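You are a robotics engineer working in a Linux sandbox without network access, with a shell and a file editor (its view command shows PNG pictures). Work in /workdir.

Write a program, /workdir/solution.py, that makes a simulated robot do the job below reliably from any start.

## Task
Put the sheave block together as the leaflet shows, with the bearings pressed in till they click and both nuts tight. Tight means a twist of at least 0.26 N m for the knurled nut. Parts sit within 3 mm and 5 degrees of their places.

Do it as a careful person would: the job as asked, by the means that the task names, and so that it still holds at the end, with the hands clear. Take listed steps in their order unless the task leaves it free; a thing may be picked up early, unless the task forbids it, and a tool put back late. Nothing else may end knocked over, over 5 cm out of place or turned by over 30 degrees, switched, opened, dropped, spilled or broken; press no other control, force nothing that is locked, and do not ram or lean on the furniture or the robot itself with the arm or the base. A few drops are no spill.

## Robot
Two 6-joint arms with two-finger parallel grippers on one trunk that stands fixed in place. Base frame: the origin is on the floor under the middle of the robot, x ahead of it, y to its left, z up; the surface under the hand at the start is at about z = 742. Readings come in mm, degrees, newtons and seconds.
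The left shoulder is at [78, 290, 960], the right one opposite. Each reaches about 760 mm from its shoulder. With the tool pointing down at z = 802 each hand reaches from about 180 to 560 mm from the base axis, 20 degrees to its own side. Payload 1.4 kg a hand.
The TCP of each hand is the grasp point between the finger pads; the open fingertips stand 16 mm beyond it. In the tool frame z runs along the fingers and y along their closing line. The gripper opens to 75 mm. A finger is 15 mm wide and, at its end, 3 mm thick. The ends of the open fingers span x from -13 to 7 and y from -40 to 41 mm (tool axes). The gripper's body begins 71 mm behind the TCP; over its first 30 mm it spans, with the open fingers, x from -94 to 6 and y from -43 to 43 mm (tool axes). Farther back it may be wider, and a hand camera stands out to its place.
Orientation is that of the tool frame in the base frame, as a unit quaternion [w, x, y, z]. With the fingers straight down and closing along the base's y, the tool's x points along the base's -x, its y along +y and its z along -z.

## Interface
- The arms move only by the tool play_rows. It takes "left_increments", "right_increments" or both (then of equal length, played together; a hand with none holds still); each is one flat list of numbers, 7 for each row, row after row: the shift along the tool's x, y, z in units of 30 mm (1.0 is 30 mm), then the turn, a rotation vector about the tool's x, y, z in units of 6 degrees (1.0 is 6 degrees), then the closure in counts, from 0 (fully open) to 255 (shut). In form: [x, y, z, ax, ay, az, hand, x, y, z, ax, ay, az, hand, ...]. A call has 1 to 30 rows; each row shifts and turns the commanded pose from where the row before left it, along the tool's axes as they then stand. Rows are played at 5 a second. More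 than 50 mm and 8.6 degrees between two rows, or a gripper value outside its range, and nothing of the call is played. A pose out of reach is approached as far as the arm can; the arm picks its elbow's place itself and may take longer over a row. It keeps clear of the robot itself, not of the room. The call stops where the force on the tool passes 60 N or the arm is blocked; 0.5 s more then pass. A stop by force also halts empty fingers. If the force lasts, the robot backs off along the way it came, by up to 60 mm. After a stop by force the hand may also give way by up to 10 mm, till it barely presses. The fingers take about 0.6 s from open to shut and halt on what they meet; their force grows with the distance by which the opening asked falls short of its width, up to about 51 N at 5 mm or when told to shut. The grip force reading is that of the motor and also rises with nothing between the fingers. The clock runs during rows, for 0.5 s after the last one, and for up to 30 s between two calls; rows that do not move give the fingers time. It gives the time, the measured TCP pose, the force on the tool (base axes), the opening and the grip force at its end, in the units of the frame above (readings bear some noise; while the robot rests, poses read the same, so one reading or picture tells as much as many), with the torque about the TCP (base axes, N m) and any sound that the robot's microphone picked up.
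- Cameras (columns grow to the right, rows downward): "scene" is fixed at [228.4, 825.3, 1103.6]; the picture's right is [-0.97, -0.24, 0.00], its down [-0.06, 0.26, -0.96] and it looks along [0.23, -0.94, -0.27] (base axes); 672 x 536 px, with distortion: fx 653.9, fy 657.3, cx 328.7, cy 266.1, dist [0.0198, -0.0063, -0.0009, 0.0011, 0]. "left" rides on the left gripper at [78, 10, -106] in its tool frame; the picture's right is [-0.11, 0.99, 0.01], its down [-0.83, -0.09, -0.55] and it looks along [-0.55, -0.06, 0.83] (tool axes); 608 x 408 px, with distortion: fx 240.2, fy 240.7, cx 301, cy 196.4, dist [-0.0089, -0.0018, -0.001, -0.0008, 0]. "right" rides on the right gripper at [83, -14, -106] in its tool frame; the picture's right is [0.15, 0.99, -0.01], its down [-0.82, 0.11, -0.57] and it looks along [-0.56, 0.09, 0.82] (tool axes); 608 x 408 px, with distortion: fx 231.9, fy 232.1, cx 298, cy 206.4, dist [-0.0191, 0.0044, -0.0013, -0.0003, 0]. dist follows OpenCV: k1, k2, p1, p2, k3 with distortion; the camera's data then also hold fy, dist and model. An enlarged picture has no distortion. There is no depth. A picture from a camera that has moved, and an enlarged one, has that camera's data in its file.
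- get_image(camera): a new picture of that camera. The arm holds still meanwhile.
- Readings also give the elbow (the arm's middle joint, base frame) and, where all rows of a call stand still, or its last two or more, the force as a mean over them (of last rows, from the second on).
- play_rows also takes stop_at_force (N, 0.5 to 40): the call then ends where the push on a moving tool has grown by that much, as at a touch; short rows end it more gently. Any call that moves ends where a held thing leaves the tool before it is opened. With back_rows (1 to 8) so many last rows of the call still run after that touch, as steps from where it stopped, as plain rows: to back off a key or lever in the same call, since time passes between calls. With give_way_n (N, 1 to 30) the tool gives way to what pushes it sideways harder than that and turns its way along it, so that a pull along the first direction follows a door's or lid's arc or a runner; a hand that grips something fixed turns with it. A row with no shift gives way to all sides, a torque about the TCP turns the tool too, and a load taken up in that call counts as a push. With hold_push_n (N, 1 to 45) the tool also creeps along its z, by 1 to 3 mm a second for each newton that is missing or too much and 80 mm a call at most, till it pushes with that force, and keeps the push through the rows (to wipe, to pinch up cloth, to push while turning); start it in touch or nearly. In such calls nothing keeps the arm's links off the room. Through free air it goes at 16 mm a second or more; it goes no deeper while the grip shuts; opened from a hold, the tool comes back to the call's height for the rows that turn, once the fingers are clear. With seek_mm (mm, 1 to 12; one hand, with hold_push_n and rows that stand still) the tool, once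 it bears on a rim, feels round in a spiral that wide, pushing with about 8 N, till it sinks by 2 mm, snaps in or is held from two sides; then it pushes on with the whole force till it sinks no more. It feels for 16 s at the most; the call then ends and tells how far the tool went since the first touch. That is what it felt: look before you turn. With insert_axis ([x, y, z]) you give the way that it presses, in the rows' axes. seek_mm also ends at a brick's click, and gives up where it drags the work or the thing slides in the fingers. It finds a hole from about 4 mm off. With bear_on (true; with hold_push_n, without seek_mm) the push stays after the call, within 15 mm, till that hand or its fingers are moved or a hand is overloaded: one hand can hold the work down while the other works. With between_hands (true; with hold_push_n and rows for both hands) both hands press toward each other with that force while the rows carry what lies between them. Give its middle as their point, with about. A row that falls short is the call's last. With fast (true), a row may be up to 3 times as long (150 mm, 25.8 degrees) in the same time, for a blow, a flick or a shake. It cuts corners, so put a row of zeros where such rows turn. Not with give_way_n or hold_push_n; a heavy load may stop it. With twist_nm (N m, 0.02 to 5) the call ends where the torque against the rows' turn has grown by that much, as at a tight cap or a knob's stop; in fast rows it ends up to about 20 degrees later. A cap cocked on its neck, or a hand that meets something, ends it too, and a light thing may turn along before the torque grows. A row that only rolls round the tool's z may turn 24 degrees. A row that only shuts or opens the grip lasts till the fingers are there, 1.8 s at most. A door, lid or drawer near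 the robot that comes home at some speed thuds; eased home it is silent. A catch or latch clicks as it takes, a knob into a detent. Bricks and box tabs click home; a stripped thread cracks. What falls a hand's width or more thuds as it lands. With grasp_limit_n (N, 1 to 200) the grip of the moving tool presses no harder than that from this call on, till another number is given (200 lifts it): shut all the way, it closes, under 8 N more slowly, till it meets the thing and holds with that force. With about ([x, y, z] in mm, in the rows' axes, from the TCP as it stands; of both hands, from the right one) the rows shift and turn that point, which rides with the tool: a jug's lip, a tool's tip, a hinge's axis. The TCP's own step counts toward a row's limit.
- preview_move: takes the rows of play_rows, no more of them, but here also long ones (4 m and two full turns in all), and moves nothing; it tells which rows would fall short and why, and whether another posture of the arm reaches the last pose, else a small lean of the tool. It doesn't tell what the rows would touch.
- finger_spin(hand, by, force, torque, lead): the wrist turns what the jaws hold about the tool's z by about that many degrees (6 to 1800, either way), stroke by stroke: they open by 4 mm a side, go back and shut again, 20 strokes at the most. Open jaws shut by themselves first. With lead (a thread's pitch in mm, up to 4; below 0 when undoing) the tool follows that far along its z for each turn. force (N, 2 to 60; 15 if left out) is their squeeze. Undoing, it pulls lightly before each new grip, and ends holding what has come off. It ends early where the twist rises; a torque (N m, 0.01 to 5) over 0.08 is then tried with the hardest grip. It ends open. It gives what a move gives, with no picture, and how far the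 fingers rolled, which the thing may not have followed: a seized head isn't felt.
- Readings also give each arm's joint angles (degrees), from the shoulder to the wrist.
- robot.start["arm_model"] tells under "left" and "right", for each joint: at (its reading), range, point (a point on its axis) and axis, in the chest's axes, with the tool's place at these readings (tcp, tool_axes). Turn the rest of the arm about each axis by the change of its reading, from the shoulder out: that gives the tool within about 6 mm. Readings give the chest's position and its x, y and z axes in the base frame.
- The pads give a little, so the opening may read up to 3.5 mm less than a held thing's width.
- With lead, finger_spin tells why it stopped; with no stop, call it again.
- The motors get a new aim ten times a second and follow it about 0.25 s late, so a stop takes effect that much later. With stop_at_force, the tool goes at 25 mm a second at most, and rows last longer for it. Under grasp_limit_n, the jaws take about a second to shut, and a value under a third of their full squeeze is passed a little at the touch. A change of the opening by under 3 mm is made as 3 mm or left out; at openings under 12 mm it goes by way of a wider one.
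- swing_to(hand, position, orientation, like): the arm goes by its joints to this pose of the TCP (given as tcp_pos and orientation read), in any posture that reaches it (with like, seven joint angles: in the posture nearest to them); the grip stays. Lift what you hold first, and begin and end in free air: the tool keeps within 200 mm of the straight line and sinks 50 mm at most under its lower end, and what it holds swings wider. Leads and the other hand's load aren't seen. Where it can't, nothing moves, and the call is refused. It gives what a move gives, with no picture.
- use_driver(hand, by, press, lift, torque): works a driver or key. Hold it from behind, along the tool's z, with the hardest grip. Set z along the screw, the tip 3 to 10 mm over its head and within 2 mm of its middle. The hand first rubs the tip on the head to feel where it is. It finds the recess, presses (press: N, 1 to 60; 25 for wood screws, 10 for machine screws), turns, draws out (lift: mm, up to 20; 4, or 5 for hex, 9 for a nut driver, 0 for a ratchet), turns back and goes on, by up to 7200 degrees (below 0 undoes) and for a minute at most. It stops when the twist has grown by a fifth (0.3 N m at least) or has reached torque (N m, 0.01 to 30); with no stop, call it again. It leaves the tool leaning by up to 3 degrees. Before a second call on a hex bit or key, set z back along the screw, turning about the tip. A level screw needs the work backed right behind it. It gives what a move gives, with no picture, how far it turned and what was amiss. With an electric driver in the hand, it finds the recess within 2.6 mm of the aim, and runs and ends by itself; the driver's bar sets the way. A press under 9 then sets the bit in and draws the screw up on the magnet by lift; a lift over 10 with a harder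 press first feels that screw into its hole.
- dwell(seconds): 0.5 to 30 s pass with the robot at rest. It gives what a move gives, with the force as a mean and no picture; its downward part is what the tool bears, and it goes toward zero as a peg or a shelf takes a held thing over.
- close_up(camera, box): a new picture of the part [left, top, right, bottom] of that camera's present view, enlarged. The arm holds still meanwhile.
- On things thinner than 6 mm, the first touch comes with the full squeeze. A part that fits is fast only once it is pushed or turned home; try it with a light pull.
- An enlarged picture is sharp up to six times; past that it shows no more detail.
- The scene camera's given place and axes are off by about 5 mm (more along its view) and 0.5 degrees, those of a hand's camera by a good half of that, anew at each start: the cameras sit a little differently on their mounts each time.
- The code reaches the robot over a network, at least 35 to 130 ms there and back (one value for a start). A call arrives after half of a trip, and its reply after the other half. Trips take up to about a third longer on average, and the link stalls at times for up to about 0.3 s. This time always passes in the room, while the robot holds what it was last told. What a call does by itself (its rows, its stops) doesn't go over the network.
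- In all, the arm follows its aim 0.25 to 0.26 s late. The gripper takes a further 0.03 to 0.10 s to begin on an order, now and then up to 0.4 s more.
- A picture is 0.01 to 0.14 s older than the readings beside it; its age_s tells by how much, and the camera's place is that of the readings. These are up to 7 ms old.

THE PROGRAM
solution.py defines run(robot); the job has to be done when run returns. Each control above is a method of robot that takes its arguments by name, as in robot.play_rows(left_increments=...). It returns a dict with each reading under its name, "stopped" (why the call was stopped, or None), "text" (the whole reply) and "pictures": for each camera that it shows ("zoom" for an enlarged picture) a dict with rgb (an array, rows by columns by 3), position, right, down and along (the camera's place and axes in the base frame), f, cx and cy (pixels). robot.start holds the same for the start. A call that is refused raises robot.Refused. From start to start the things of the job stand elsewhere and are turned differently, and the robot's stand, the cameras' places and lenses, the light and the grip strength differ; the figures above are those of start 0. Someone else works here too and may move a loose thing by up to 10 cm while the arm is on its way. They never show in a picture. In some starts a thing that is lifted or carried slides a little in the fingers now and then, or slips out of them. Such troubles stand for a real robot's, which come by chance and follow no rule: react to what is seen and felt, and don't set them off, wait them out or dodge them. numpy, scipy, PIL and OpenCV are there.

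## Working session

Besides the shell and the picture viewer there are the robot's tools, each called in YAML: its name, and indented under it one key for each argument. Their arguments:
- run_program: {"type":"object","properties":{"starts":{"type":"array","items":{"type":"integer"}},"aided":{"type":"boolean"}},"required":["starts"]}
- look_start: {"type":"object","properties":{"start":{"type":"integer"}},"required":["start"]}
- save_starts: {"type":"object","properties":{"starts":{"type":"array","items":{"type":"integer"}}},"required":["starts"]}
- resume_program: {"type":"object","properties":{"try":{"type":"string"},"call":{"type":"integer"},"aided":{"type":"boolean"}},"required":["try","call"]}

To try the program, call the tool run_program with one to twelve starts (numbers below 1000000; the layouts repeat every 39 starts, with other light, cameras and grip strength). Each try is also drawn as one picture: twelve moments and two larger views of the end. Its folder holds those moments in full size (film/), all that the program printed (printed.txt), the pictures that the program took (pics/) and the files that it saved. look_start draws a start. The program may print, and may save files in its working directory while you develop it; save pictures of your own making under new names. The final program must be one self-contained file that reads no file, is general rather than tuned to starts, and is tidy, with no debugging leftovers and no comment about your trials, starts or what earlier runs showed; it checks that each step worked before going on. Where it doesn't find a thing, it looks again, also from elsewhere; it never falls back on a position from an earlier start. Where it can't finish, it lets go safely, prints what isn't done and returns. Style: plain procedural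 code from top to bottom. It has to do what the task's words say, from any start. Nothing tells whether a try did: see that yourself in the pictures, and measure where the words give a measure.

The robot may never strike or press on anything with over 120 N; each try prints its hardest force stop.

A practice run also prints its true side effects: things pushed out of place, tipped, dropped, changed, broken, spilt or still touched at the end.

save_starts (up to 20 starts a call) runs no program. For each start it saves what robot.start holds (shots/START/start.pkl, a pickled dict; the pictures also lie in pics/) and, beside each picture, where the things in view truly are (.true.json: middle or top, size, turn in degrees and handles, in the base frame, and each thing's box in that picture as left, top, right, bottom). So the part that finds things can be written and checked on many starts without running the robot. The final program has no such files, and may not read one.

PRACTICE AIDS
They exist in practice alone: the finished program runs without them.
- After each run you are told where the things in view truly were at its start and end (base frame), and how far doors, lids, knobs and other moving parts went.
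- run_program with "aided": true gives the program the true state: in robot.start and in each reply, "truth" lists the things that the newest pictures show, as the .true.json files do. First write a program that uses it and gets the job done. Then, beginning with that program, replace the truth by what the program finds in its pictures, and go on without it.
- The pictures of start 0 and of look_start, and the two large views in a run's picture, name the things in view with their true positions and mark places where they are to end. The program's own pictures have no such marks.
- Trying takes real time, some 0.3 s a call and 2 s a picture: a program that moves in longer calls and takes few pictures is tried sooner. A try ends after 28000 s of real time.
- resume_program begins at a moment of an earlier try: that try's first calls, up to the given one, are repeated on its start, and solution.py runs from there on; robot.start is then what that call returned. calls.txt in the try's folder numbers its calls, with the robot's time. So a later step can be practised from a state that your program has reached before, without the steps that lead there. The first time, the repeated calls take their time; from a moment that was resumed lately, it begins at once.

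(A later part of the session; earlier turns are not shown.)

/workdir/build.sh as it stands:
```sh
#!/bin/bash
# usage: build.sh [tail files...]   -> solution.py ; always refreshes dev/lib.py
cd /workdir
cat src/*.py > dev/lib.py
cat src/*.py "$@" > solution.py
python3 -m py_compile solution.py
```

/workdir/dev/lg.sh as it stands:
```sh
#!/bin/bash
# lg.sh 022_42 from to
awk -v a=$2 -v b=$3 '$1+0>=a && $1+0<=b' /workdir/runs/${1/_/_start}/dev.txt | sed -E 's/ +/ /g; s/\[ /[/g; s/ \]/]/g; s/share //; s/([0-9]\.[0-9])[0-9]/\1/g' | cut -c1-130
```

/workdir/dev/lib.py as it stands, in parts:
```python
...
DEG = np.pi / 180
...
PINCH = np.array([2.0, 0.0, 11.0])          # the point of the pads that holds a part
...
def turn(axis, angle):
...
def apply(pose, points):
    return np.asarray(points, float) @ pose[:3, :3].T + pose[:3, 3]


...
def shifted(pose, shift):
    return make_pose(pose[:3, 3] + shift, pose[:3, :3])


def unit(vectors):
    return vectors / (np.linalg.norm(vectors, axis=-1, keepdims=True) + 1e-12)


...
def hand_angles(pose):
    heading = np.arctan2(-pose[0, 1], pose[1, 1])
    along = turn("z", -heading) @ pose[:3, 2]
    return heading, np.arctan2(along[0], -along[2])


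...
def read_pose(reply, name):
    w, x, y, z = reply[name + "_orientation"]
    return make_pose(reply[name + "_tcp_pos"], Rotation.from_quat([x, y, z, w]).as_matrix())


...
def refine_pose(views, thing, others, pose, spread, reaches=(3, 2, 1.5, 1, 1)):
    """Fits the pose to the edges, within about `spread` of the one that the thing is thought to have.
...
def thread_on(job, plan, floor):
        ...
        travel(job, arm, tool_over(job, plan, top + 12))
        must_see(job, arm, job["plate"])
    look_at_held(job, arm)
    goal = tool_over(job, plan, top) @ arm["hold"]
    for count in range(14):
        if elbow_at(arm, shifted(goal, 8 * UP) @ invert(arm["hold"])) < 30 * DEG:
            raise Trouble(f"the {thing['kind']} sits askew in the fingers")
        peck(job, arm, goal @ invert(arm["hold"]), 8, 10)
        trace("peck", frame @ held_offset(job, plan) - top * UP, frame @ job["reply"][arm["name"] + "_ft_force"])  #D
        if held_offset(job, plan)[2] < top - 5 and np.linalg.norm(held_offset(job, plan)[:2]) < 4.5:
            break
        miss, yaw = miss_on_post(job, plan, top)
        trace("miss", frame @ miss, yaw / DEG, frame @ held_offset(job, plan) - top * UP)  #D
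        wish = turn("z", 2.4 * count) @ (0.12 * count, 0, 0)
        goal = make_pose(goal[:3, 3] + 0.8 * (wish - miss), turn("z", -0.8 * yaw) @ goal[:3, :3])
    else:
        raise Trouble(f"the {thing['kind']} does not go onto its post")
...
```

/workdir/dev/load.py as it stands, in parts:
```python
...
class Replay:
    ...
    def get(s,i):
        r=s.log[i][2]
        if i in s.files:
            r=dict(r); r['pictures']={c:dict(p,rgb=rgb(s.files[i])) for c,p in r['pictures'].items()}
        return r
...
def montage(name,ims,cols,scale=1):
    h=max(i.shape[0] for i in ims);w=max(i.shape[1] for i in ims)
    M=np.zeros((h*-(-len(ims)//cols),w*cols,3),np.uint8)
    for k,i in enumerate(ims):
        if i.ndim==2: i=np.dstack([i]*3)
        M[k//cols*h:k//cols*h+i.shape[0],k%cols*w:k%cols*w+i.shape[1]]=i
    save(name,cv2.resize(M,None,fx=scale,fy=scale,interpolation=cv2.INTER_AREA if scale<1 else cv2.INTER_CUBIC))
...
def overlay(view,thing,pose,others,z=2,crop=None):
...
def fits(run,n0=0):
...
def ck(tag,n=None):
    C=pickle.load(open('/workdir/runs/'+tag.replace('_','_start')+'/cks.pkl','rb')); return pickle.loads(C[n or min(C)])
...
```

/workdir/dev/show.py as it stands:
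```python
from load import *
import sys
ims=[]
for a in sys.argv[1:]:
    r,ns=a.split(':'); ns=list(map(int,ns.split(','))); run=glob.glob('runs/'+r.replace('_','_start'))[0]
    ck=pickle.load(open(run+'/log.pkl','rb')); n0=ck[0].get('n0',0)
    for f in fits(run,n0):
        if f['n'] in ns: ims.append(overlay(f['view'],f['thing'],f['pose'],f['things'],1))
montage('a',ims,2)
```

View /workdir/v/a.png

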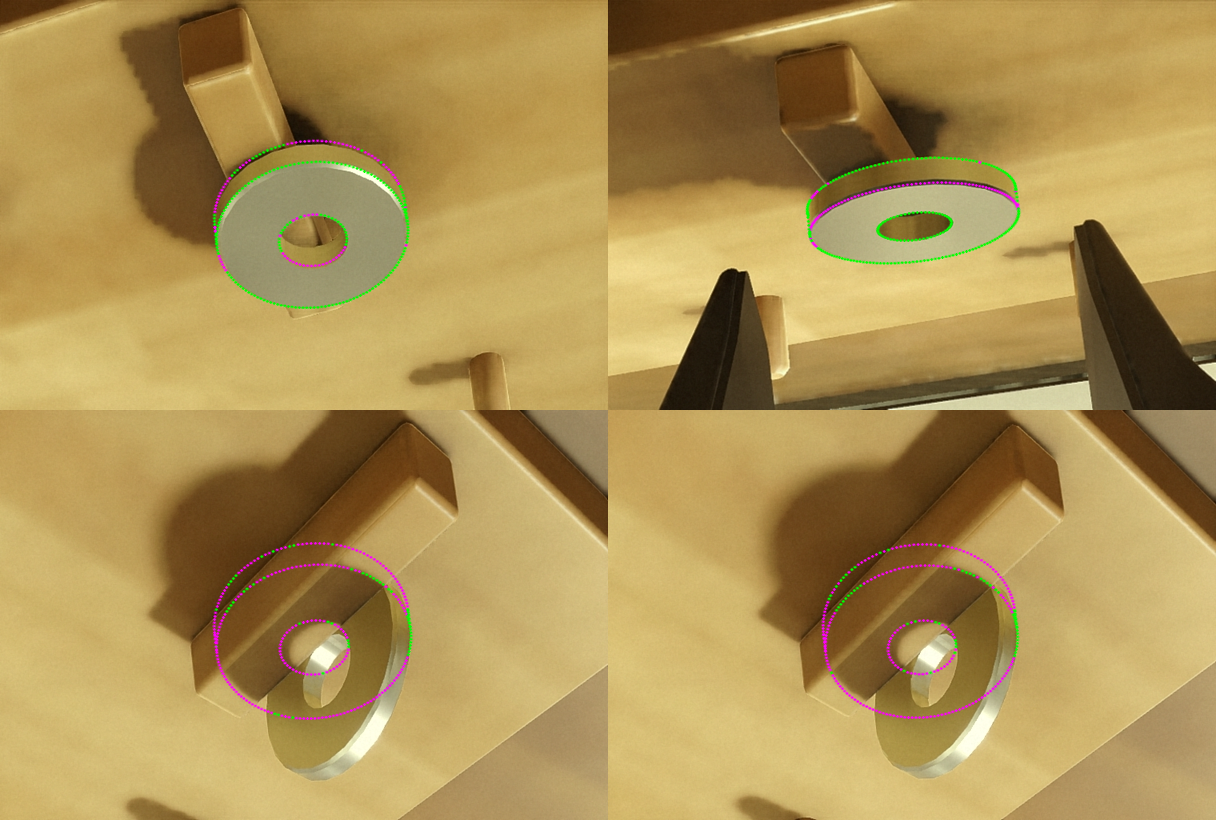

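```bash
cd /workdir && sed -n 474,480p runs/027_start202/calls.txt | cut -c1-250; cat dev/mkresume.py; sed -n 1,200p dev/load.py | cut -c1-220
```

```text
474 610.4 s close_up
475 612.4 s play_rows
476 612.5 s close_up
477 613.7 s play_rows
478 619.5 s play_rows
479 621.1 s play_rows
480 623.3 s play_rows
import pickle,sys,zlib,base64
run,n='runs/'+sys.argv[1].replace('_','_start'),int(sys.argv[2])
b=pickle.load(open(run+'/cks.pkl','rb'))[n]
open('dev/tail_resume.py','w').write('RESUME=(%r,%d)\n'%(base64.b64encode(zlib.compress(b)),n))
import pickle,glob,cv2,numpy as np,sys
sys.path.insert(0,'/workdir/dev')
from lib import *
np.set_printoptions(precision=2,suppress=True,linewidth=170)
def rgb(p): return cv2.imread(p)[:,:,::-1].copy()
class Replay:
    """plays back a logged run"""
    def __init__(s,run):
        s.start,s.log=pickle.load(open(run+'/log.pkl','rb')); s.n=0
        files=sorted(glob.glob(run+'/pics/*.png'),key=lambda p:(int(p.split('/')[-1].split('_')[0]),p))
        k=0
        for c in sorted(s.start['pictures']): s.start['pictures'][c]['rgb']=rgb(files[k]); k+=1
        s.files={}
        for i,(n,kw,r,dt) in enumerate(s.log):
            for c in r['pictures']: s.files[i]=files[k]; k+=1
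    def get(s,i):
        r=s.log[i][2]
        if i in s.files:
            r=dict(r); r['pictures']={c:dict(p,rgb=rgb(s.files[i])) for c,p in r['pictures'].items()}
        return r
    def __getattr__(s,name):
        def f(**kw):
            assert s.log[s.n][0]==name,(s.n,name,s.log[s.n][0]); s.n+=1
            return s.get(s.n-1)
        return f
def load_views(run):
    """job and all views of a logged run"""
    R=Replay(run); job=new_job(R); V=[]
    arms={a['name']:a for a in job['arms']}
    while R.n<len(R.log):
        n,kw,r,dt=R.log[R.n]
        if n in('get_image','close_up') and kw['camera'] in arms:
            v=take_picture(job,arms[kw['camera']],kw.get('box')); v['n']=R.n; v['wide']=n=='get_image'; V.append(v)
        else:
            R.n+=1
            if 'left_tcp_pos' in r: take_readings(job,r)
    return job,V
def survey(s):
    job,V=load_views('/workdir/runs/008_start%d'%s)
    for v,t in zip(V,pickle.load(open('/workdir/runs/008_start%d/views.pkl'%s,'rb'))): v['tag']=t['tag']
    return job,V
def save(name,im): cv2.imwrite('/workdir/v/'+name+'.png',np.ascontiguousarray(im[:,:,::-1]) if im.ndim==3 else im)
def montage(name,ims,cols,scale=1):
    h=max(i.shape[0] for i in ims);w=max(i.shape[1] for i in ims)
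    M=np.zeros((h*-(-len(ims)//cols),w*cols,3),np.uint8)
    for k,i in enumerate(ims):
        if i.ndim==2: i=np.dstack([i]*3)
        M[k//cols*h:k//cols*h+i.shape[0],k%cols*w:k%cols*w+i.shape[1]]=i
    save(name,cv2.resize(M,None,fx=scale,fy=scale,interpolation=cv2.INTER_AREA if scale<1 else cv2.INTER_CUBIC))
KIND={'pulley wall plate':'plate','cover plate':'cover','brass spacer':'spacer','pulley sheave':'sheave','flanged bearing':'bearing','steel pillar':'pillar','keeper roller':'roller','thick washer':'washer','knurled nut':
def truth_things(R):
    out={}
    for r in [R.start]+[l[2] for l in R.log]:
        for t in r.get('truth') or []:
            if t['name'] in KIND:
                k=KIND[t['name']]; out.setdefault((k,tuple(t['centre'])),dict(kind=k,shape=SHAPES[k],pose=make_pose(t['centre'][:2]+[t['foot_top_z'][0]],turn('z',t['yaw']*DEG*(k in('plate','cover'))))))
    return list(out.values())
def overlay(view,thing,pose,others,z=2,crop=None):
    px,n,_=seen_edges(view,thing,pose,others)
    im=cv2.resize(view['rgb'],None,fx=z,fy=z,interpolation=cv2.INTER_CUBIC)
    if len(px):
        o,c=nearest_edges(view,px,n,1)
        for p,oo,cc in zip(px,o,c): cv2.circle(im,tuple(np.int32(((p+.5)*z-.5)*16)),12,(0,255,0) if cc>.4 and abs(oo)<1.3 else (255,0,255),-1,cv2.LINE_AA,4)
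    if crop and len(px):
        c=(px.min(0)+px.max(0))/2*z; im=cv2.getRectSubPix(im,(crop,crop),tuple(map(float,np.round(c))))
    return im
from scipy.optimize import least_squares
def cal(s,fresh=False,tags=('high','low')):
    import os
    job,V=survey(s); fn='/workdir/dev/err%d.pkl'%s; T=truth_things(job['robot'])
    if fresh or not os.path.exists(fn):
        for a in job['arms']:
            if 'find_fingertips' in globals(): find_fingertips(a,[v for v in V if v['tag']=='tips' and v['arm'] is a])
        for v in V:
            if v['tag'] in tags: link_views(job,v)
            if v['tag']=='tile': v['station']=len(job['stations'])-1; job['views'].append(v)
        calibrate(job)
        job['table']=[t for t in T if t['kind']=='plate'][0]['pose'][2,3]
        for t in T:
            t['truth']=t['pose']; t['rest']=t['pose'][2,3]-job['table']
            vs=views_of(job['views'],t)
            p=search_pose(vs,t,[],grid((18,3),(15,3),(12,3),0,0,0),3)
            t['pose'],t['share'],H=refine_pose(vs,t,[],p,[50,50,5,1e-4,1e-4,.05])
        m,st=calibrate(job,part_links(job,[t for t in T if t['share']>.5]))
        print('miss',np.median(abs(m))/DEG,'stray',st.std(0)/np.r_[1,1,1,DEG,DEG,DEG])
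        for t in T:
            vs=views_of(job['views'],t)
            p=search_pose(vs,t,[],grid((6,2),(6,2),(6,2),0,0,0),2)
            t['pose'],t['share'],H=refine_pose(vs,t,[],p,[50,50,5,1e-4,1e-4,.05])
        pickle.dump(([a['errors'] for a in job['arms']],T,job['table']),open(fn,'wb'))
    E,job['things'],job['table']=pickle.load(open(fn,'rb'))
    for t in job['things']: t['shape']=SHAPES[t['kind']]
    for a,e in zip(job['arms'],E): a['errors']=e
    for v in V: place_view(v)
    return job,V
def track(run,name='left'):
    """list of (call, kw, reply, aims, q) for one arm"""
    R=Replay(run); job=new_job(R); arm=job['arms'][name=='right']; pose=None; out=[]
    for i,(n,kw,r,dt) in enumerate(R.log):
        aims=[]
        if n=='swing_to' and kw['hand']==name:
            w,x,y,z=kw['orientation']; pose=make_pose(kw['position'],Rotation.from_quat([x,y,z,w]).as_matrix()); aims=[solve_joints(arm,pose)]
        elif n=='play_rows' and name+'_increments' in kw:
            for row in np.reshape(kw[name+'_increments'],(-1,7)):
                pose=pose@small_pose(np.r_[row[:3]*30,row[3:6]*6*DEG]); aims.append(solve_joints(arm,pose))
        elif n=='dwell' and out: aims=out[-1][3][-1:]
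        if len(aims): out.append((i+1,kw,r,np.array(aims),read_joints(arm,r)))
    return arm,out
def fits(run,n0=0):
    R=Replay(run); out=[]
    for b in pickle.load(open(run+'/fits.pkl','rb')):
        f=pickle.loads(b); v=f['view']; v['rgb']=rgb(R.files[f['n']-1-n0]); free=np.ones(v['rgb'].shape[:2],np.uint8)
        for c in hand_hulls(v['gap']): cv2.fillConvexPoly(free,cv2.convexHull(np.round(project(v,apply(v['tool'],c))).astype(np.int32)),0)
        m=3+2*int(v['f']*.004); v['free']=cv2.erode(free,np.ones((m,m),np.uint8))
        for t in f['things']+[f['thing']]:
            if t['kind'] in SHAPES and t['kind']!='plate': t['shape']=SHAPES[t['kind']]
        out.append(f)
    return out
def high_survey(tag,fresh=False):
    """job after the high lookouts of a logged aided survey, calibrated from these alone"""
    import os
    run=glob.glob('/workdir/runs/'+tag.replace('_','_start'))[0]
    R=Replay(run); job=new_job(R); arms={a['name']:a for a in job['arms']}; tips={'left':[],'right':[]}; wide=[]; job['low']=[]
    last=min(pickle.load(open(run+'/cks.pkl','rb')) or [len(R.log)]); R.log=R.log[:last]
    while R.n<last:
        n,kw,r,dt=R.log[R.n]
        if n in('get_image','close_up'):
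            v=take_picture(job,arms[kw['camera']],kw.get('box'))
            if n=='get_image': (wide if v['tool'][2,3]>960 else job['low']).append(v)
            elif kw['box'][2]-kw['box'][0]==228: job['views'].append(dict(v,station=len(wide)-1))
            else: tips[kw['camera']].append(v)
        else:
            R.n+=1; take_readings(job,r)
    fn='/workdir/dev/hs_%s.pkl'%tag
    if fresh or not os.path.exists(fn):
        for a in job['arms']: find_fingertips(a,tips[a['name']])
        for v in wide: place_view(v); link_views(job,v)
        calibrate(job)
        pickle.dump(([{k:a[k] for k in('errors','prior','blur')} for a in job['arms']],job['links']),open(fn,'wb'))
    A,job['links']=pickle.load(open(fn,'rb')); job['stations']=wide
    for a,b in zip(job['arms'],A): a.update(b)
    for k,v in enumerate(wide): v['station']=k
    for v in wide+job['views']+job['low']: place_view(v)
    job['truth']=truth_things(R)
    return job
TAGS=['015_0','015_1','015_20']+['022_%d'%s for s in(42,44,45,51,57,68,74,77)]
def layout(s):
    """all truth entries of a saved start"""
    import json
    tr={}
    for f in glob.glob('/workdir/shots/%d/**/*.true.json'%s,recursive=True):
        j=json.load(open(f))
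        for t in (j if isinstance(j,list) else [x for v in j.values() if isinstance(v,list) for x in v]): tr[(t['name'],tuple(t['centre']))]=t
    return list(tr.values())
def layout_job(s):
    class R: start=pickle.load(open('/workdir/shots/%d/start.pkl'%s,'rb')); log=[]
    R.start['truth']=layout(s); job=new_job(R); T=job['things']=truth_things(R)
    job['plate']=[t for t in T if t['kind']=='plate'][0]; job['table']=job['plate']['pose'][2,3]; job['plate home']=job['plate']['pose'][:3,3].copy()
    for t in T: t['rest']=round(t['pose'][2,3]-job['table'])
    return job
def rgb_top(views,level,step=2.0,corner=(200,-600),size=(560,1400)):
    size=tuple(int(s/step) for s in size); S=[]
    for view in views:
        lens=np.array([[view["f"],0,view["centre"][0]],[0,view["f"],view["centre"][1]],[0,0,1]])
        warp=lens@invert(view["camera"])[:3]@np.array([[step,0,corner[0]],[0,step,corner[1]],[0,0,level],[0,0,1]])
        im,fr=(cv2.warpPerspective(i,warp,size,flags=cv2.INTER_LINEAR|cv2.WARP_INVERSE_MAP) for i in (view["rgb"],view["free"]))
        r,c=np.ogrid[:size[1],:size[0]]; fr=fr*(warp[2,0]*c+warp[2,1]*r+warp[2,2]>0)
        S.append(np.where(fr[...,None]>0,im.astype(np.float32),np.nan))
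    import warnings; warnings.simplefilter('ignore')
    return np.ascontiguousarray(np.uint8(np.nan_to_num(np.nanmedian(S,0))).transpose(1,0,2)[::-1,::-1])
def any_survey(tag):
    if tag[:3]!='008': return high_survey(tag)
    job,V=cal(int(tag[4:])); job['truth']=job['things']; job['things']=[]; job['stations']=[]; job['views']=[]
    for v in V:
        if v['tag']=='high': v['station']=len(job['stations']); job['stations'].append(v)
        if v['tag']=='tile': v['station']=len(job['stations'])-1; job['views'].append(v)
    return job
ALL=TAGS+['008_4','008_3','008_29','008_10']
def ck(tag,n=None):
    C=pickle.load(open('/workdir/runs/'+tag.replace('_','_start')+'/cks.pkl','rb')); return pickle.loads(C[n or min(C)])
def run_views(tag,upto=99999,kinds=('get_image',)):
    R=Replay('/workdir/runs/'+tag.replace('_','_start')); job=new_job(R); c=ck(tag); V=[]; st=-1
    for a,b in zip(job['arms'],c['arms']): a.update(errors=b['errors'],blur=.004,prior=b['prior'])
    job.update({k:c[k] for k in('things','plate','table','clutter')}); arms={a['name']:a for a in job['arms']}; job['poses']=[]
    while R.n<min(upto,len(R.log)):
        n,kw,r,dt=R.log[R.n]; st+=n=='get_image'
        k='tile' if n=='close_up' and abs(kw['box'][2]-kw['box'][0]-228)<1e-6 else n
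        if k in kinds: V.append(dict(take_picture(job,arms[kw['camera']],kw.get('box')),station=st,kind=k))
        else:
            R.n+=1
            if n in('play_rows','swing_to'):
                take_readings(job,r); a=arms[kw.get('hand') or ('left' if 'left_increments' in kw else 'right')]; job['poses'].append((R.n,a,tool_pose(a),r))
    return job,V
def new_survey(tag,upto,first=0):
    job,V=run_views(tag,upto,('get_image','tile')); T=[v for v in V if v['kind']=='tile' and v['n']>first]
    for k,v in enumerate(T): v['station']=k//6
    job.update(views=T,stations=[v for v in V if v['kind']=='get_image'][:16],truth=job['things']); del job['plate']
    return job
```

```bash
cd /workdir && cat > dev/tail_exp.py <<'E'
def run(robot):
    ims=[]; box=[230.,215.,370.,309.]
    job=None
    def pic(): ims.append(robot.close_up(camera='left',box=box)['pictures']['zoom']['rgb'])
    box=[220.,150.,380.,257.]
    pic()
    for g in (30,26,22):
        r=robot.play_rows(left_increments=[0,0,0,0,0,0,round(255*(1-g/75))]*2,grasp_limit_n=25); print(r['left_finger_gap'],r['left_gripper_force']); pic()
    cv2.imwrite('exp.png',np.vstack([np.hstack(ims[:2]),np.hstack(ims[2:])])[:,:,::-1])
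E
./build.sh dev/tail_exp.py
```

```text
(no output)
```

resume_program:
  try: "027_start202"
  call: 477

```text
start 202: the program ran to its end; ended at 617 s after 7 calls; force stops 0; side effects: tp washer0 is still touched; picture: runs/028_start202/film.png
truly, at the start (base frame, mm): pulley wall plate middle [528.0, -78.0, 769.0], turned -103.0 degrees; cover plate middle [381.0, -153.0, 747.0], turned 93.0 degrees; steel pillar middle [461.0, 96.0, 756.0], turned 38.0 degrees; brass spacer middle [469.0, 58.0, 738.0], turned -138.0 degrees; brass spacer middle [363.0, -450.0, 738.0], turned -178.0 degrees; pulley sheave middle [573.0, -279.0, 742.0], turned 168.0 degrees; keeper roller middle [388.0, 266.0, 755.0], turned -38.0 degrees; thick washer middle [549.0, 218.0, 750.0], turned -85.0 degrees; brass spacer middle [471.0, 240.0, 738.0], turned 56.0 degrees; brass spacer middle [596.0, -102.0, 738.0], turned 109.0 degrees; pulley sheave middle [406.0, -349.0, 742.0], turned -58.0 degrees; keeper roller middle [416.0, 117.0, 755.0], turned -78.0 degrees; thick washer middle [544.0, 154.0, 750.0], turned -91.0 degrees; flanged bearing middle [539.0, -325.0, 741.0], turned 173.0 degrees; knurled nut middle [491.0, -449.0, 740.0], turned -157.0 degrees; flanged bearing middle [445.0, 6.0, 741.0], turned -40.0 degrees
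truly, at the end (base frame, mm): pulley wall plate middle [499.0, -101.0, 769.0], turned -97.0 degrees; cover plate middle [499.0, -101.0, 786.0], turned 83.0 degrees; steel pillar middle [499.0, -102.0, 762.0], turned 18.0 degrees; brass spacer middle [492.0, -155.0, 779.0], turned 159.0 degrees; pulley sheave middle [506.0, -48.0, 758.0], turned -141.0 degrees; keeper roller middle [511.0, -8.0, 761.0], turned -87.0 degrees; thick washer middle [548.0, 219.0, 751.0], turned -80.0 degrees; brass spacer middle [506.0, -48.0, 779.0], turned 19.0 degrees; brass spacer middle [506.0, -47.0, 744.0], turned 137.0 degrees; pulley sheave middle [492.0, -155.0, 758.0], turned -1.0 degrees; keeper roller middle [487.0, -194.0, 761.0], turned -112.0 degrees; thick washer middle [505.0, -47.0, 790.0], turned -96.0 degrees; knurled nut middle [491.0, -449.0, 740.0], turned -157.0 degrees; flanged bearing middle [506.0, -48.0, 766.0], turned 5.0 degrees; knurled nut middle [500.0, -387.0, 740.0], turned -2.0 degrees; peg board middle [570.0, 183.0, 743.0], turned -91.0 degrees
30.5 0.0
25.4 0.0
21.8 10.4
```

View /workdir/runs/028_start202/exp.png

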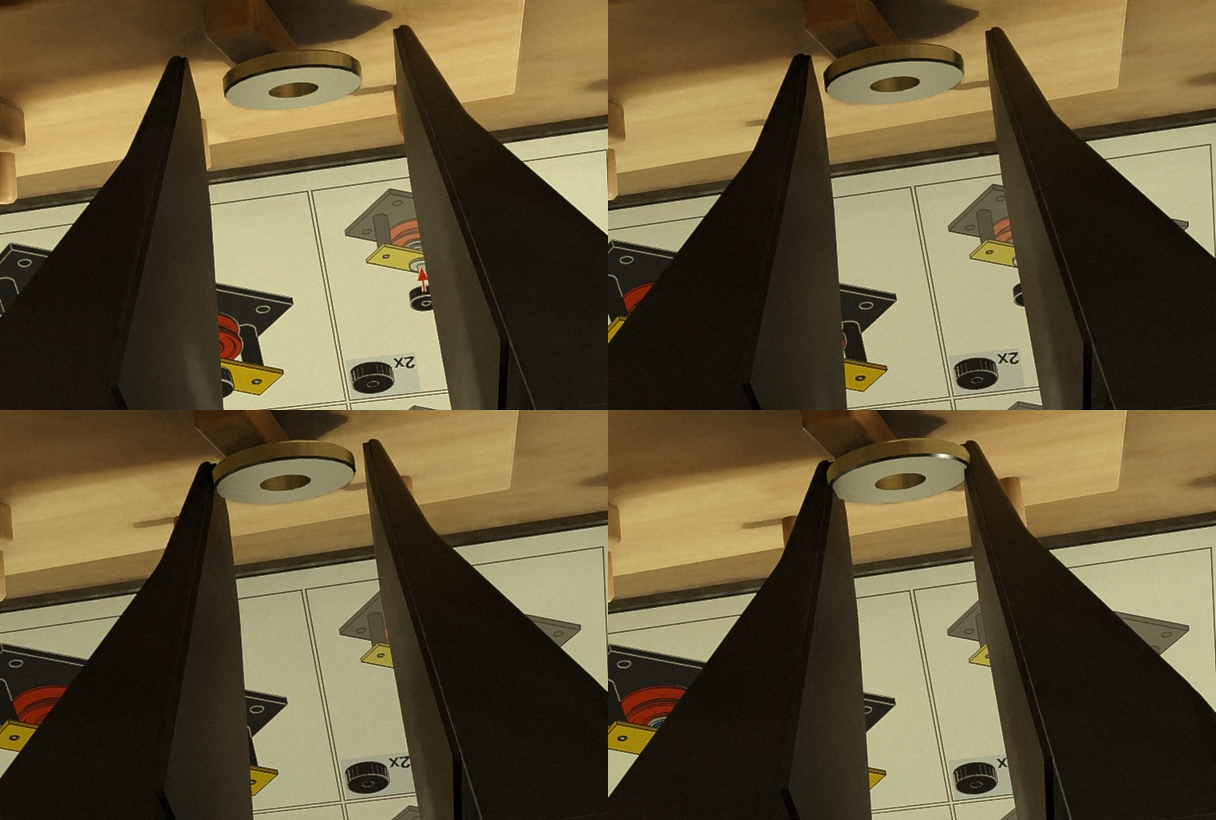

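```bash
cd /workdir && cat > dev/t62.py <<'E'
from load import *
import re
# pose change during the shutting call of each grasp
out={}
for d in sorted(glob.glob('runs/027_start*')+glob.glob('runs/025_start*')):
    st,log=pickle.load(open(d+'/log.pkl','rb')); kind=''
    for l in open(d+'/dev.txt'):
        w=l.split()
        if len(w)>2 and w[1]=='CHECKPOINT': kind=w[2]
        if len(w)>2 and w[1]=='shut':
            n=int(w[0])-1; name='left' if 'left_increments' in log[n][1] else 'right'
            a,b=read_pose(log[n-1][2],name),read_pose(log[n][2],name)
            dd=turn('z',-hand_angles(a)[0])@(b-a)[:3,3]
            out.setdefault(kind,[]).append(np.r_[dd,float(w[2]),float(w[3]),log[n][2]['time']-log[n-1][2]['time']])
            if kind=='washer': print(d[-3:],n,'%.0f'%(hand_angles(a)[1]/DEG),out[kind][-1])
for k,v in out.items(): print(k,len(v),np.mean(v,0),np.std(v,0))
E
python3 dev/t62.py
```

```text
t43 606 17 [ 0.16 -0.62 -0.2  23.1  21.    1.6 ]
t43 626 16 [ 0.07 -0.21 -1.3  22.1  21.8   1.8 ]
198 691 34 [ 0.13  0.52 -0.1  21.4  22.6   1.5 ]
198 762 35 [ 0.86 -0.4   0.3  21.4  23.4   1.5 ]
198 792 48 [ 1.1  -0.01  0.5  21.4  21.4   1.6 ]
199 473 17 [ 3.72 -0.03  1.1  22.9  21.6   1.8 ]
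199 498 17 [ 0.22 -0.6   0.   21.6  20.9   1.8 ]
202 453 29 [ 1.68  0.33  0.8  22.   21.    2.  ]
202 477 38 [ 3.13  0.66  1.8  10.4  22.9   5.8 ]
208 454 28 [ 0.14  1.13  0.1  22.3  22.9   1.8 ]
208 474 42 [ 2.25  0.49  1.4  21.4  21.9   2.  ]
211 475 30 [-0.03 -0.41  0.   21.5  22.9   1.6 ]
211 495 39 [ 1.87  0.03  0.9  22.6  24.    1.6 ]
213 480 18 [ 0.17 -0.23  0.5  22.   26.2   2.  ]
213 500 39 [ 0.8 -0.1 -0.3 21.6 21.   1.8]
224 519 34 [ 1.45  0.43  1.2  21.4  23.9   1.6 ]
224 547 18 [ 0.   -0.41 -1.9  22.8  24.3   1.6 ]
224 567 31 [ 2.4   0.34  0.1  21.2  22.5   1.6 ]
233 580 30 [ 2.21  0.86  0.1  22.9  21.3   1.6 ]
233 602 39 [ 0.2 -0.1  0.2 22.8 22.6  1.8]
spacer 43 [ 0.93  0.    0.2  16.08 21.94  1.73] [1.24 0.78 1.69 2.53 3.75 0.14]
sheave 21 [ 0.28 -0.08 -0.13 56.43 22.9   1.75] [1.08 0.57 1.91 0.65 1.57 0.1 ]
bearing 20 [ 0.59  0.1  -0.12 24.28 22.96  1.75] [1.16 0.73 1.07 0.81 1.91 0.11]
pillar 10 [ 0.65  0.19  0.59 16.89 23.33  1.67] [0.89 0.43 1.43 0.3  1.82 0.11]
roller 21 [ 0.77  0.08  0.07 12.79 22.3   1.8 ] [1.26 0.45 1.3  0.29 2.69 0.25]
cover 19 [ 0.09 -0.07  0.19 33.58 55.75  1.21] [0.4  0.6  0.55 0.18 2.83 0.12]
washer 20 [ 1.13  0.08  0.26 21.44 22.51  1.92] [1.12 0.48 0.84 2.61 1.34 0.9 ]
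nut 14 [ 0.79  0.04 -0.14 30.34 22.27  1.72] [0.9  0.54 0.7  0.68 0.91 0.17]
```

```bash
cd /workdir && dev/lg.sh 027_233 594 670 | grep -v "look plate" | cut -c1-90; python3 dev/show.py 027_233:605,613,661,668
```

```text
594 seat washer 0.9 [-0.0 -0.1 -0.5 -0.0 0.1 0.]
594 seat washer 0.9 [-0.0 -0.1 -4.8 -0.0 0.1 -0.]
594 CHECKPOINT washer t=794 real=882 mb=243 cpu=94
594 plan left 5.1 [40. 0.2 -38.3] 0
597 look washer 0.7 [1.3 0.6 -0.2 -0. -0. 0.]
599 look washer 0.8 [2.9 -0.5 -1.1 0.0 0.0 -0.]
600 settle [-2. 0.2 -1.0]
601 settle [-1.7 0.3 -1.5]
602 settle [-0.5 0.5 -0.8]
603 shut 22.8 22.6
605 held washer 0.6 [1.2 1.3 0.1 -0.1 0.9 -0.]
609 held washer 0.5 [0.1 -0.0 0.0 -0.0 -0.1 0.]
611 peck [2.5 -1.0 -1.8] [-3.2 0.2 3.5]
613 held washer 0.5 [-0.1 -0.3 0.0 -0.0 -1.4 0.]
613 miss [2.2 -2.1 0.] 0.0 [2.5 -2.2 -0.9]
615 peck [0.6 0.7 -1.4] [1.1 0.4 2.4]
617 held washer 0.4 [-2.0 0.5 -0.1 0. -1.0 0.]
617 miss [-4.6 1.9 0.] 0.0 [-1.2 1.6 -2.0]
619 peck [2.3 -0.0 -1.8] [-1.0 -0.0 6.2]
621 held washer 0.4 [3.9 -1.1 0.5 -0.0 -1.7 0.]
621 miss [5.3 -2.1 0.] 0.0 [5.9 -2.1 -1.0]
623 peck [-0.6 -0.1 -2.3] [4.6 -0.4 4.7]
625 held washer 0.4 [0.5 -0.3 -0.2 -0.0 -0.6 0.]
625 miss [-2.8 0.3 0.] 0.0 [0.2 -0.0 -2.0]
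627 peck [2.0 0.7 -1.2] [3.7 -0.1 4.5]
629 held washer 0.4 [0.6 -0.1 -0.2 -0.0 -0.4 0.]
629 miss [-0.9 0.9 0.] 0.0 [2.4 0.5 -2.2]
631 peck [2.2 -0.6 -3.0] [5.4 -0.7 4.3]
633 held washer 0.5 [0.6 -0.0 -0.2 -0.0 -0.2 -0.]
633 miss [-0.2 -0.7 0.] 0.0 [3.2 -1.1 -2.6]
635 peck [3.2 -0.7 -2.1] [3. -1.2 4.9]
637 held washer 0.4 [0.5 -0.0 -0.2 -0.0 -0.2 0.]
637 miss [0.2 0.0 0.] 0.0 [3.6 -0.2 -2.9]
639 peck [2.7 0.6 -3.0] [4.3 -1.2 4.9]
641 held washer 0.5 [0.4 -0.0 -0.1 -0.0 -0.8 -0.]
641 miss [-0.2 0.7 0.] 0.0 [3.0 0.3 -3.2]
643 peck [1.4 -0.3 -3.6] [5.9 -0.3 6.7]
645 held washer 0.6 [0.4 -0.0 -0.1 -0.0 -0.4 0.]
645 miss [-1.3 -0.1 0.] 0.0 [1.8 -0.4 -3.7]
647 peck [3.4 -0.8 -3.6] [4.0 -0.5 6.6]
649 held washer 0.5 [0.4 -0.0 -0.1 -0.0 -0.2 0.]
649 miss [0.9 -0.1 0.] 0.0 [4.0 -0.5 -3.9]
651 peck [2.3 -0.4 -4.4] [5.8 -0.4 6.3]
653 held washer 0.6 [0.3 -0.0 -0.1 -0.0 -0.3 0.]
653 miss [-0.3 -0.2 0.] 0.0 [2.7 -0.5 -4.1]
655 peck [4.3 -0.8 -3.8] [-7.1 -0.3 3.4]
657 held washer 0.5 [0.3 0.0 -0.1 -0.0 -0.5 0.]
657 miss [1.6 0.1 0.] 0.0 [4.7 -0.2 -4.1]
659 peck [2.4 1.4 -4.5] [-0.2 0.1 3.3]
661 held washer 0.6 [0.2 -0.0 -0.1 -0.0 -0.4 0.]
661 miss [-0.2 1.1 0.] 0.0 [2.7 0.8 -4.4]
663 peck [0.9 0.2 -5.0] [-1.6 -0.0 5.9]
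664 lower 59 [1.3 -0.0 67.5] [3.6 -0.4 6.8]
668 seat washer 0.1 [-0.0 0.0 0.7 -0.3 -0.0 0.]
668 seat washer 0.1 [0.5 -0.2 0.5 -0.4 0.0 -0.]
668 TROUBLE the washer is not on its post
```

View /workdir/v/a.png

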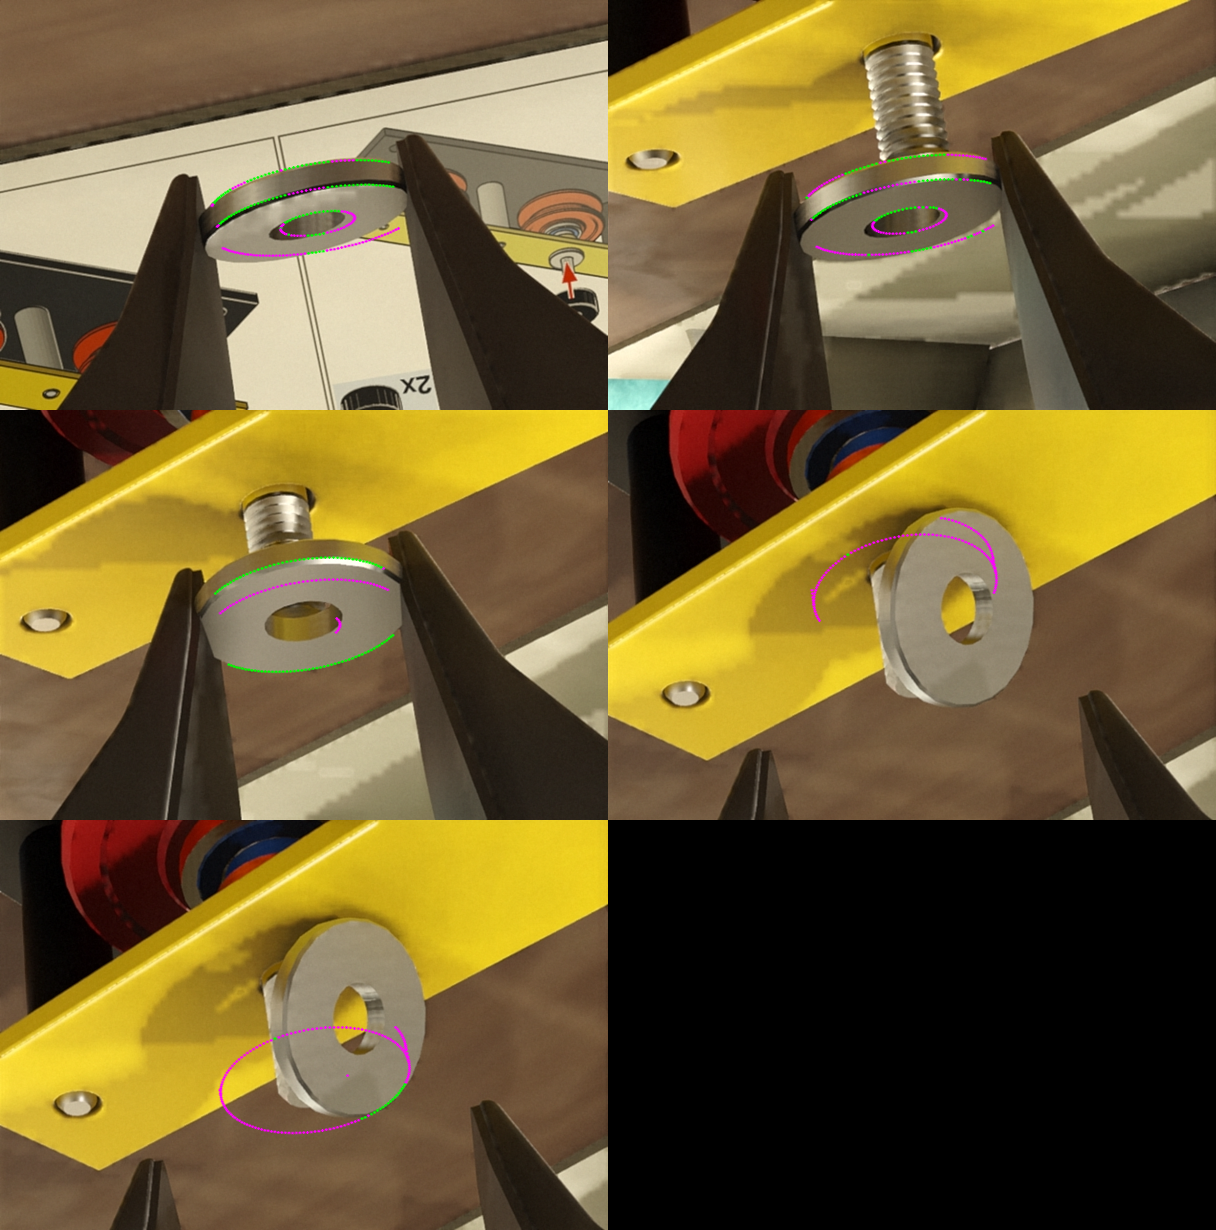

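```bash
cd /workdir && dev/lg.sh 027_198 348 362 | grep -v "look plate"| cut -c1-90;  dev/lg.sh 027_211 141 165 | grep -v "look plate"| cut -c1-90; dev/lg.sh 027_211 335 344 | grep -v "look plate"| cut -c1-90; sed -i 's/^montage.*/montage("a",ims,2 if len(ims)<5 else 3,.75 if len(ims)<5 else .62)/' dev/show.py; python3 dev/show.py 027_198:356,360 027_211:144,146,338,342
```

```text
348 settle [-2.5 -0.5 -2.6]
349 settle [-1.0 -0.7 -0.3]
350 shut 16.6 23.7
352 held spacer 0.8 [1.9 2.2 0.7 -0.0 -0.8 0.]
356 held spacer 0.8 [-0.2 0.0 0.0 -0.0 0.1 -0.]
358 peck [5.2 -0.9 -3.6] [5.5 -0.8 5.]
360 held spacer 0.3 [1.6 0.1 0.0 -0.0 0.9 0.]
360 TROUBLE the spacer does not sit in the fingers as it was taken
141 seat spacer 0.9 [0.0 -0.1 -0.3 0.4 0.1 -0.]
141 CHECKPOINT spacer t=173 real=241 mb=242 cpu=41
141 plan right 3.7 [31. -5.9 32.1] 0
144 look spacer 0.8 [-1.4 -1.1 -0.8 0. -0.0 0.]
146 look spacer 0.8 [-0.2 0.0 -1.3 0. -0.0 0.]
147 settle [-0.9 -0.2 1.7]
148 settle [-1.6 -0.5 -1.2]
149 settle [-0.5 0.6 0.1]
150 shut 0.0 0.1
150 TROUBLE the fingers closed to 0.0 mm on the spacer
152 plan left 3.8 [31. -4.0 -11.3] 0
156 look spacer 0.8 [0.8 -0.2 0.0 -0. -0.0 0.]
158 look spacer 0.8 [0.0 0.4 0.2 -0.0 -0.0 -0.]
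159 settle [-1.4 -0.0 -0.3]
160 shut 16.6 21.6
162 held spacer 0.9 [-0.4 0.1 0.4 -0.0 -0.5 -0.]
336 look spacer 0.5 [0.9 1.1 1.2 -0. 0.0 0.]
337 settle [0.1 -0.4 1.6]
338 settle [0.2 -0.1 3.1]
339 settle [0.3 -0.5 1.6]
340 shut 17.0 23.3
342 held spacer 0.3 [3.6 2.0 0.5 -0.0 1.0 -0.]
342 TROUBLE the spacer does not sit in the fingers as it was taken
```

View /workdir/v/a.png

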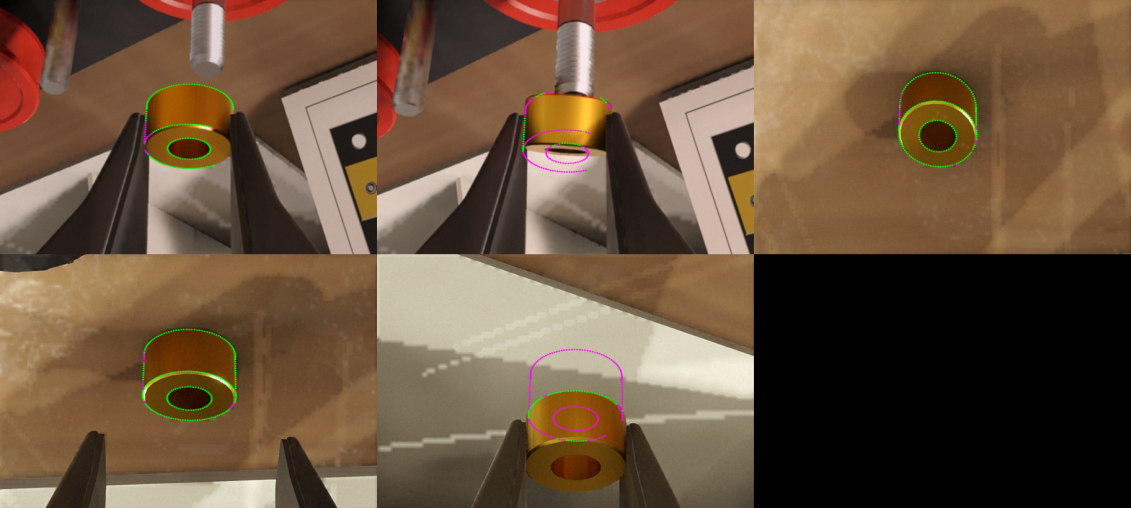

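```bash
cd /workdir && cat > dev/t63.py <<'E'
from load import *
d='runs/'+sys.argv[1].replace('_','_start'); st,log=pickle.load(open(d+'/log.pkl','rb'))
n0=st.get('n0',0)
for n in range(int(sys.argv[2]),int(sys.argv[3])+1):
    nm,kw,r,_=log[n-1-n0]
    if 'left_tcp_pos' in r and nm in('play_rows','swing_to'):
        name=kw.get('hand') or ('left' if 'left_increments' in kw else 'right'); p=read_pose(r,name)
        print(n,nm[0],apply(p,PINCH).round(1),(np.array(hand_angles(p))/DEG).round(1),r[name+'_ft_force'],r[name+'_finger_gap'])
E
python3 dev/t63.py 027_211 143 151; dev/lg.sh 027_211 329 336;  dev/lg.sh 027_211 343 360 | cut -c1-70;  python3 dev/show.py 027_211:333,334,336
```

```text
143 s [ 624.1 -357.9  829.7] [-3.2 27.1] [-4.7, -0.7, -0.1] 75.1
145 p [ 622.1 -359.9  757. ] [-3.4 27.4] [-4.2, 0.9, 2.7] 31.4
147 p [ 620.9 -358.3  741.7] [-3.2 27.6] [0.6, 0.5, 0.9] 31.4
148 p [ 620.1 -359.   738.9] [-3.2 27.1] [-10.7, 1.4, 2.1] 31.4
149 p [ 621.6 -356.8  740.3] [-3.1 27.3] [-4.3, -0.1, 0.8] 31.4
150 p [ 621.5 -356.7  740.6] [-3.1 27.2] [-2.5, 0.0, 1.0] 0.0
151 p [ 621.4 -357.3  740.8] [-3.1 27.2] [1.1, -0.6, -0.1] 10.0
329 seat spacer 0.8 [-0.4 -0.0 -0.2 -0.2 0.1 -0.]
329 CHECKPOINT spacer t=431 real=516 mb=242 cpu=50
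329 plan right 6.2 [26. 23.8 42.0] 0
333 look spacer 0.2 [4.8 -4.9 -0.0 -0. 0. -0.]
334 look spacer 0.6 [8.2 -5.6 0.4 -0. 0. -0.]
336 look spacer 0.5 [0.9 1.1 1.2 -0. 0.0 0.]
349 plan right 6.6 [31. -36.4 42.0] 0
352 look spacer 0.8 [-2.0 5.7 1.1 -0.0 -0.0 0.]
354 look spacer 0.8 [2.4 0.5 -1.6 -0.0 -0.0 -0.]
355 settle [-0.3 -1.6 -3.3]
356 settle [-0.0 -1.3 -2.5]
357 settle [-0.5 -1.0 -1.9]
358 shut 15.5 21.4
360 held spacer 0.9 [0.4 1.7 -0.9 0.0 -0.7 0.]
```

View /workdir/v/a.png

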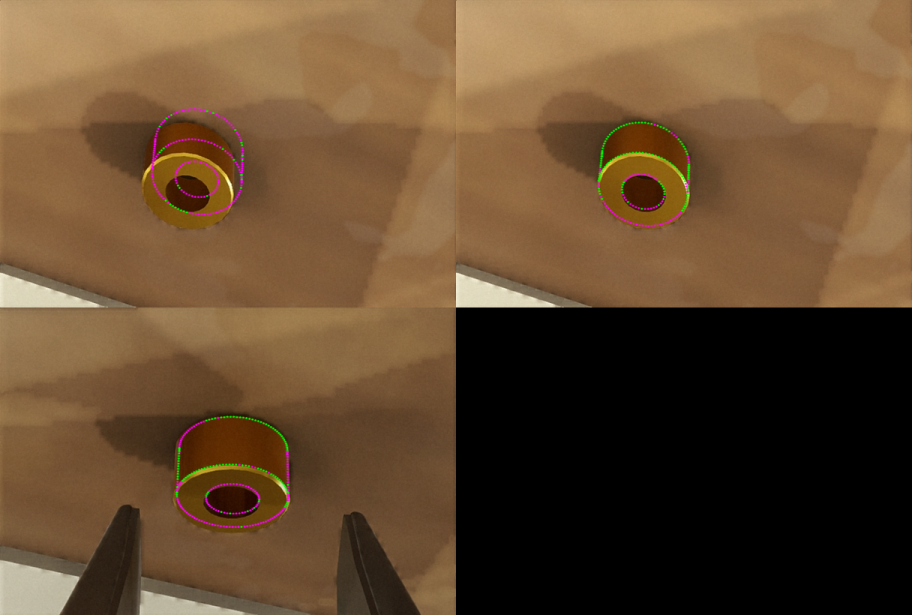

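```bash
cd /workdir && cat > dev/t64.py <<'E'
from load import *
r,ns=sys.argv[1].split(':'); ns=list(map(int,ns.split(','))); ims=[]
for f in fits('runs/'+r.replace('_','_start')):
    if f['n'] in ns:
        v,t=f['view'],f['thing']; ray=unit(f['pose'][:3,3]-v['camera'][:3,3]); s=''
        for d in range(-9,10,3):
            g=dict(t,pose=shifted(f['pose'],d*ray)); p,sh,_=refine_pose([v],g,[],g['pose'],[20,20,3,.002,.002,.1],(2,1.5,1,1))
            s+=' %.1f:%.2f'%((p-f['pose'])[:3,3]@ray,sh)
        print(f['n'],f['pose'][:3,3],s); ims.append(overlay(v,t,f['pose'],[],2,420))
montage('a',ims,len(ims))
E
python3 dev/t64.py 027_211:144,146,336; python3 -c "
import sys; sys.path.insert(0,'dev')
from load import *
print(ck('027_211')['table'])"
```

```text
144 [ 634.26 -361.57  737.56]  0.7:0.86 0.9:0.87 1.0:0.87 1.2:0.87 1.3:0.87 1.4:0.88 1.6:0.88
146 [ 633.97 -361.54  736.26]  0.5:0.90 0.6:0.90 0.6:0.90 0.7:0.91 0.7:0.91 0.8:0.91 0.8:0.91
336 [ 643.11 -366.01  737.92]  -7.5:0.89 -7.5:0.90 -7.4:0.90 -7.3:0.89 -6.4:0.80 -4.0:0.69 -3.0:0.65
738.3933348720191
```

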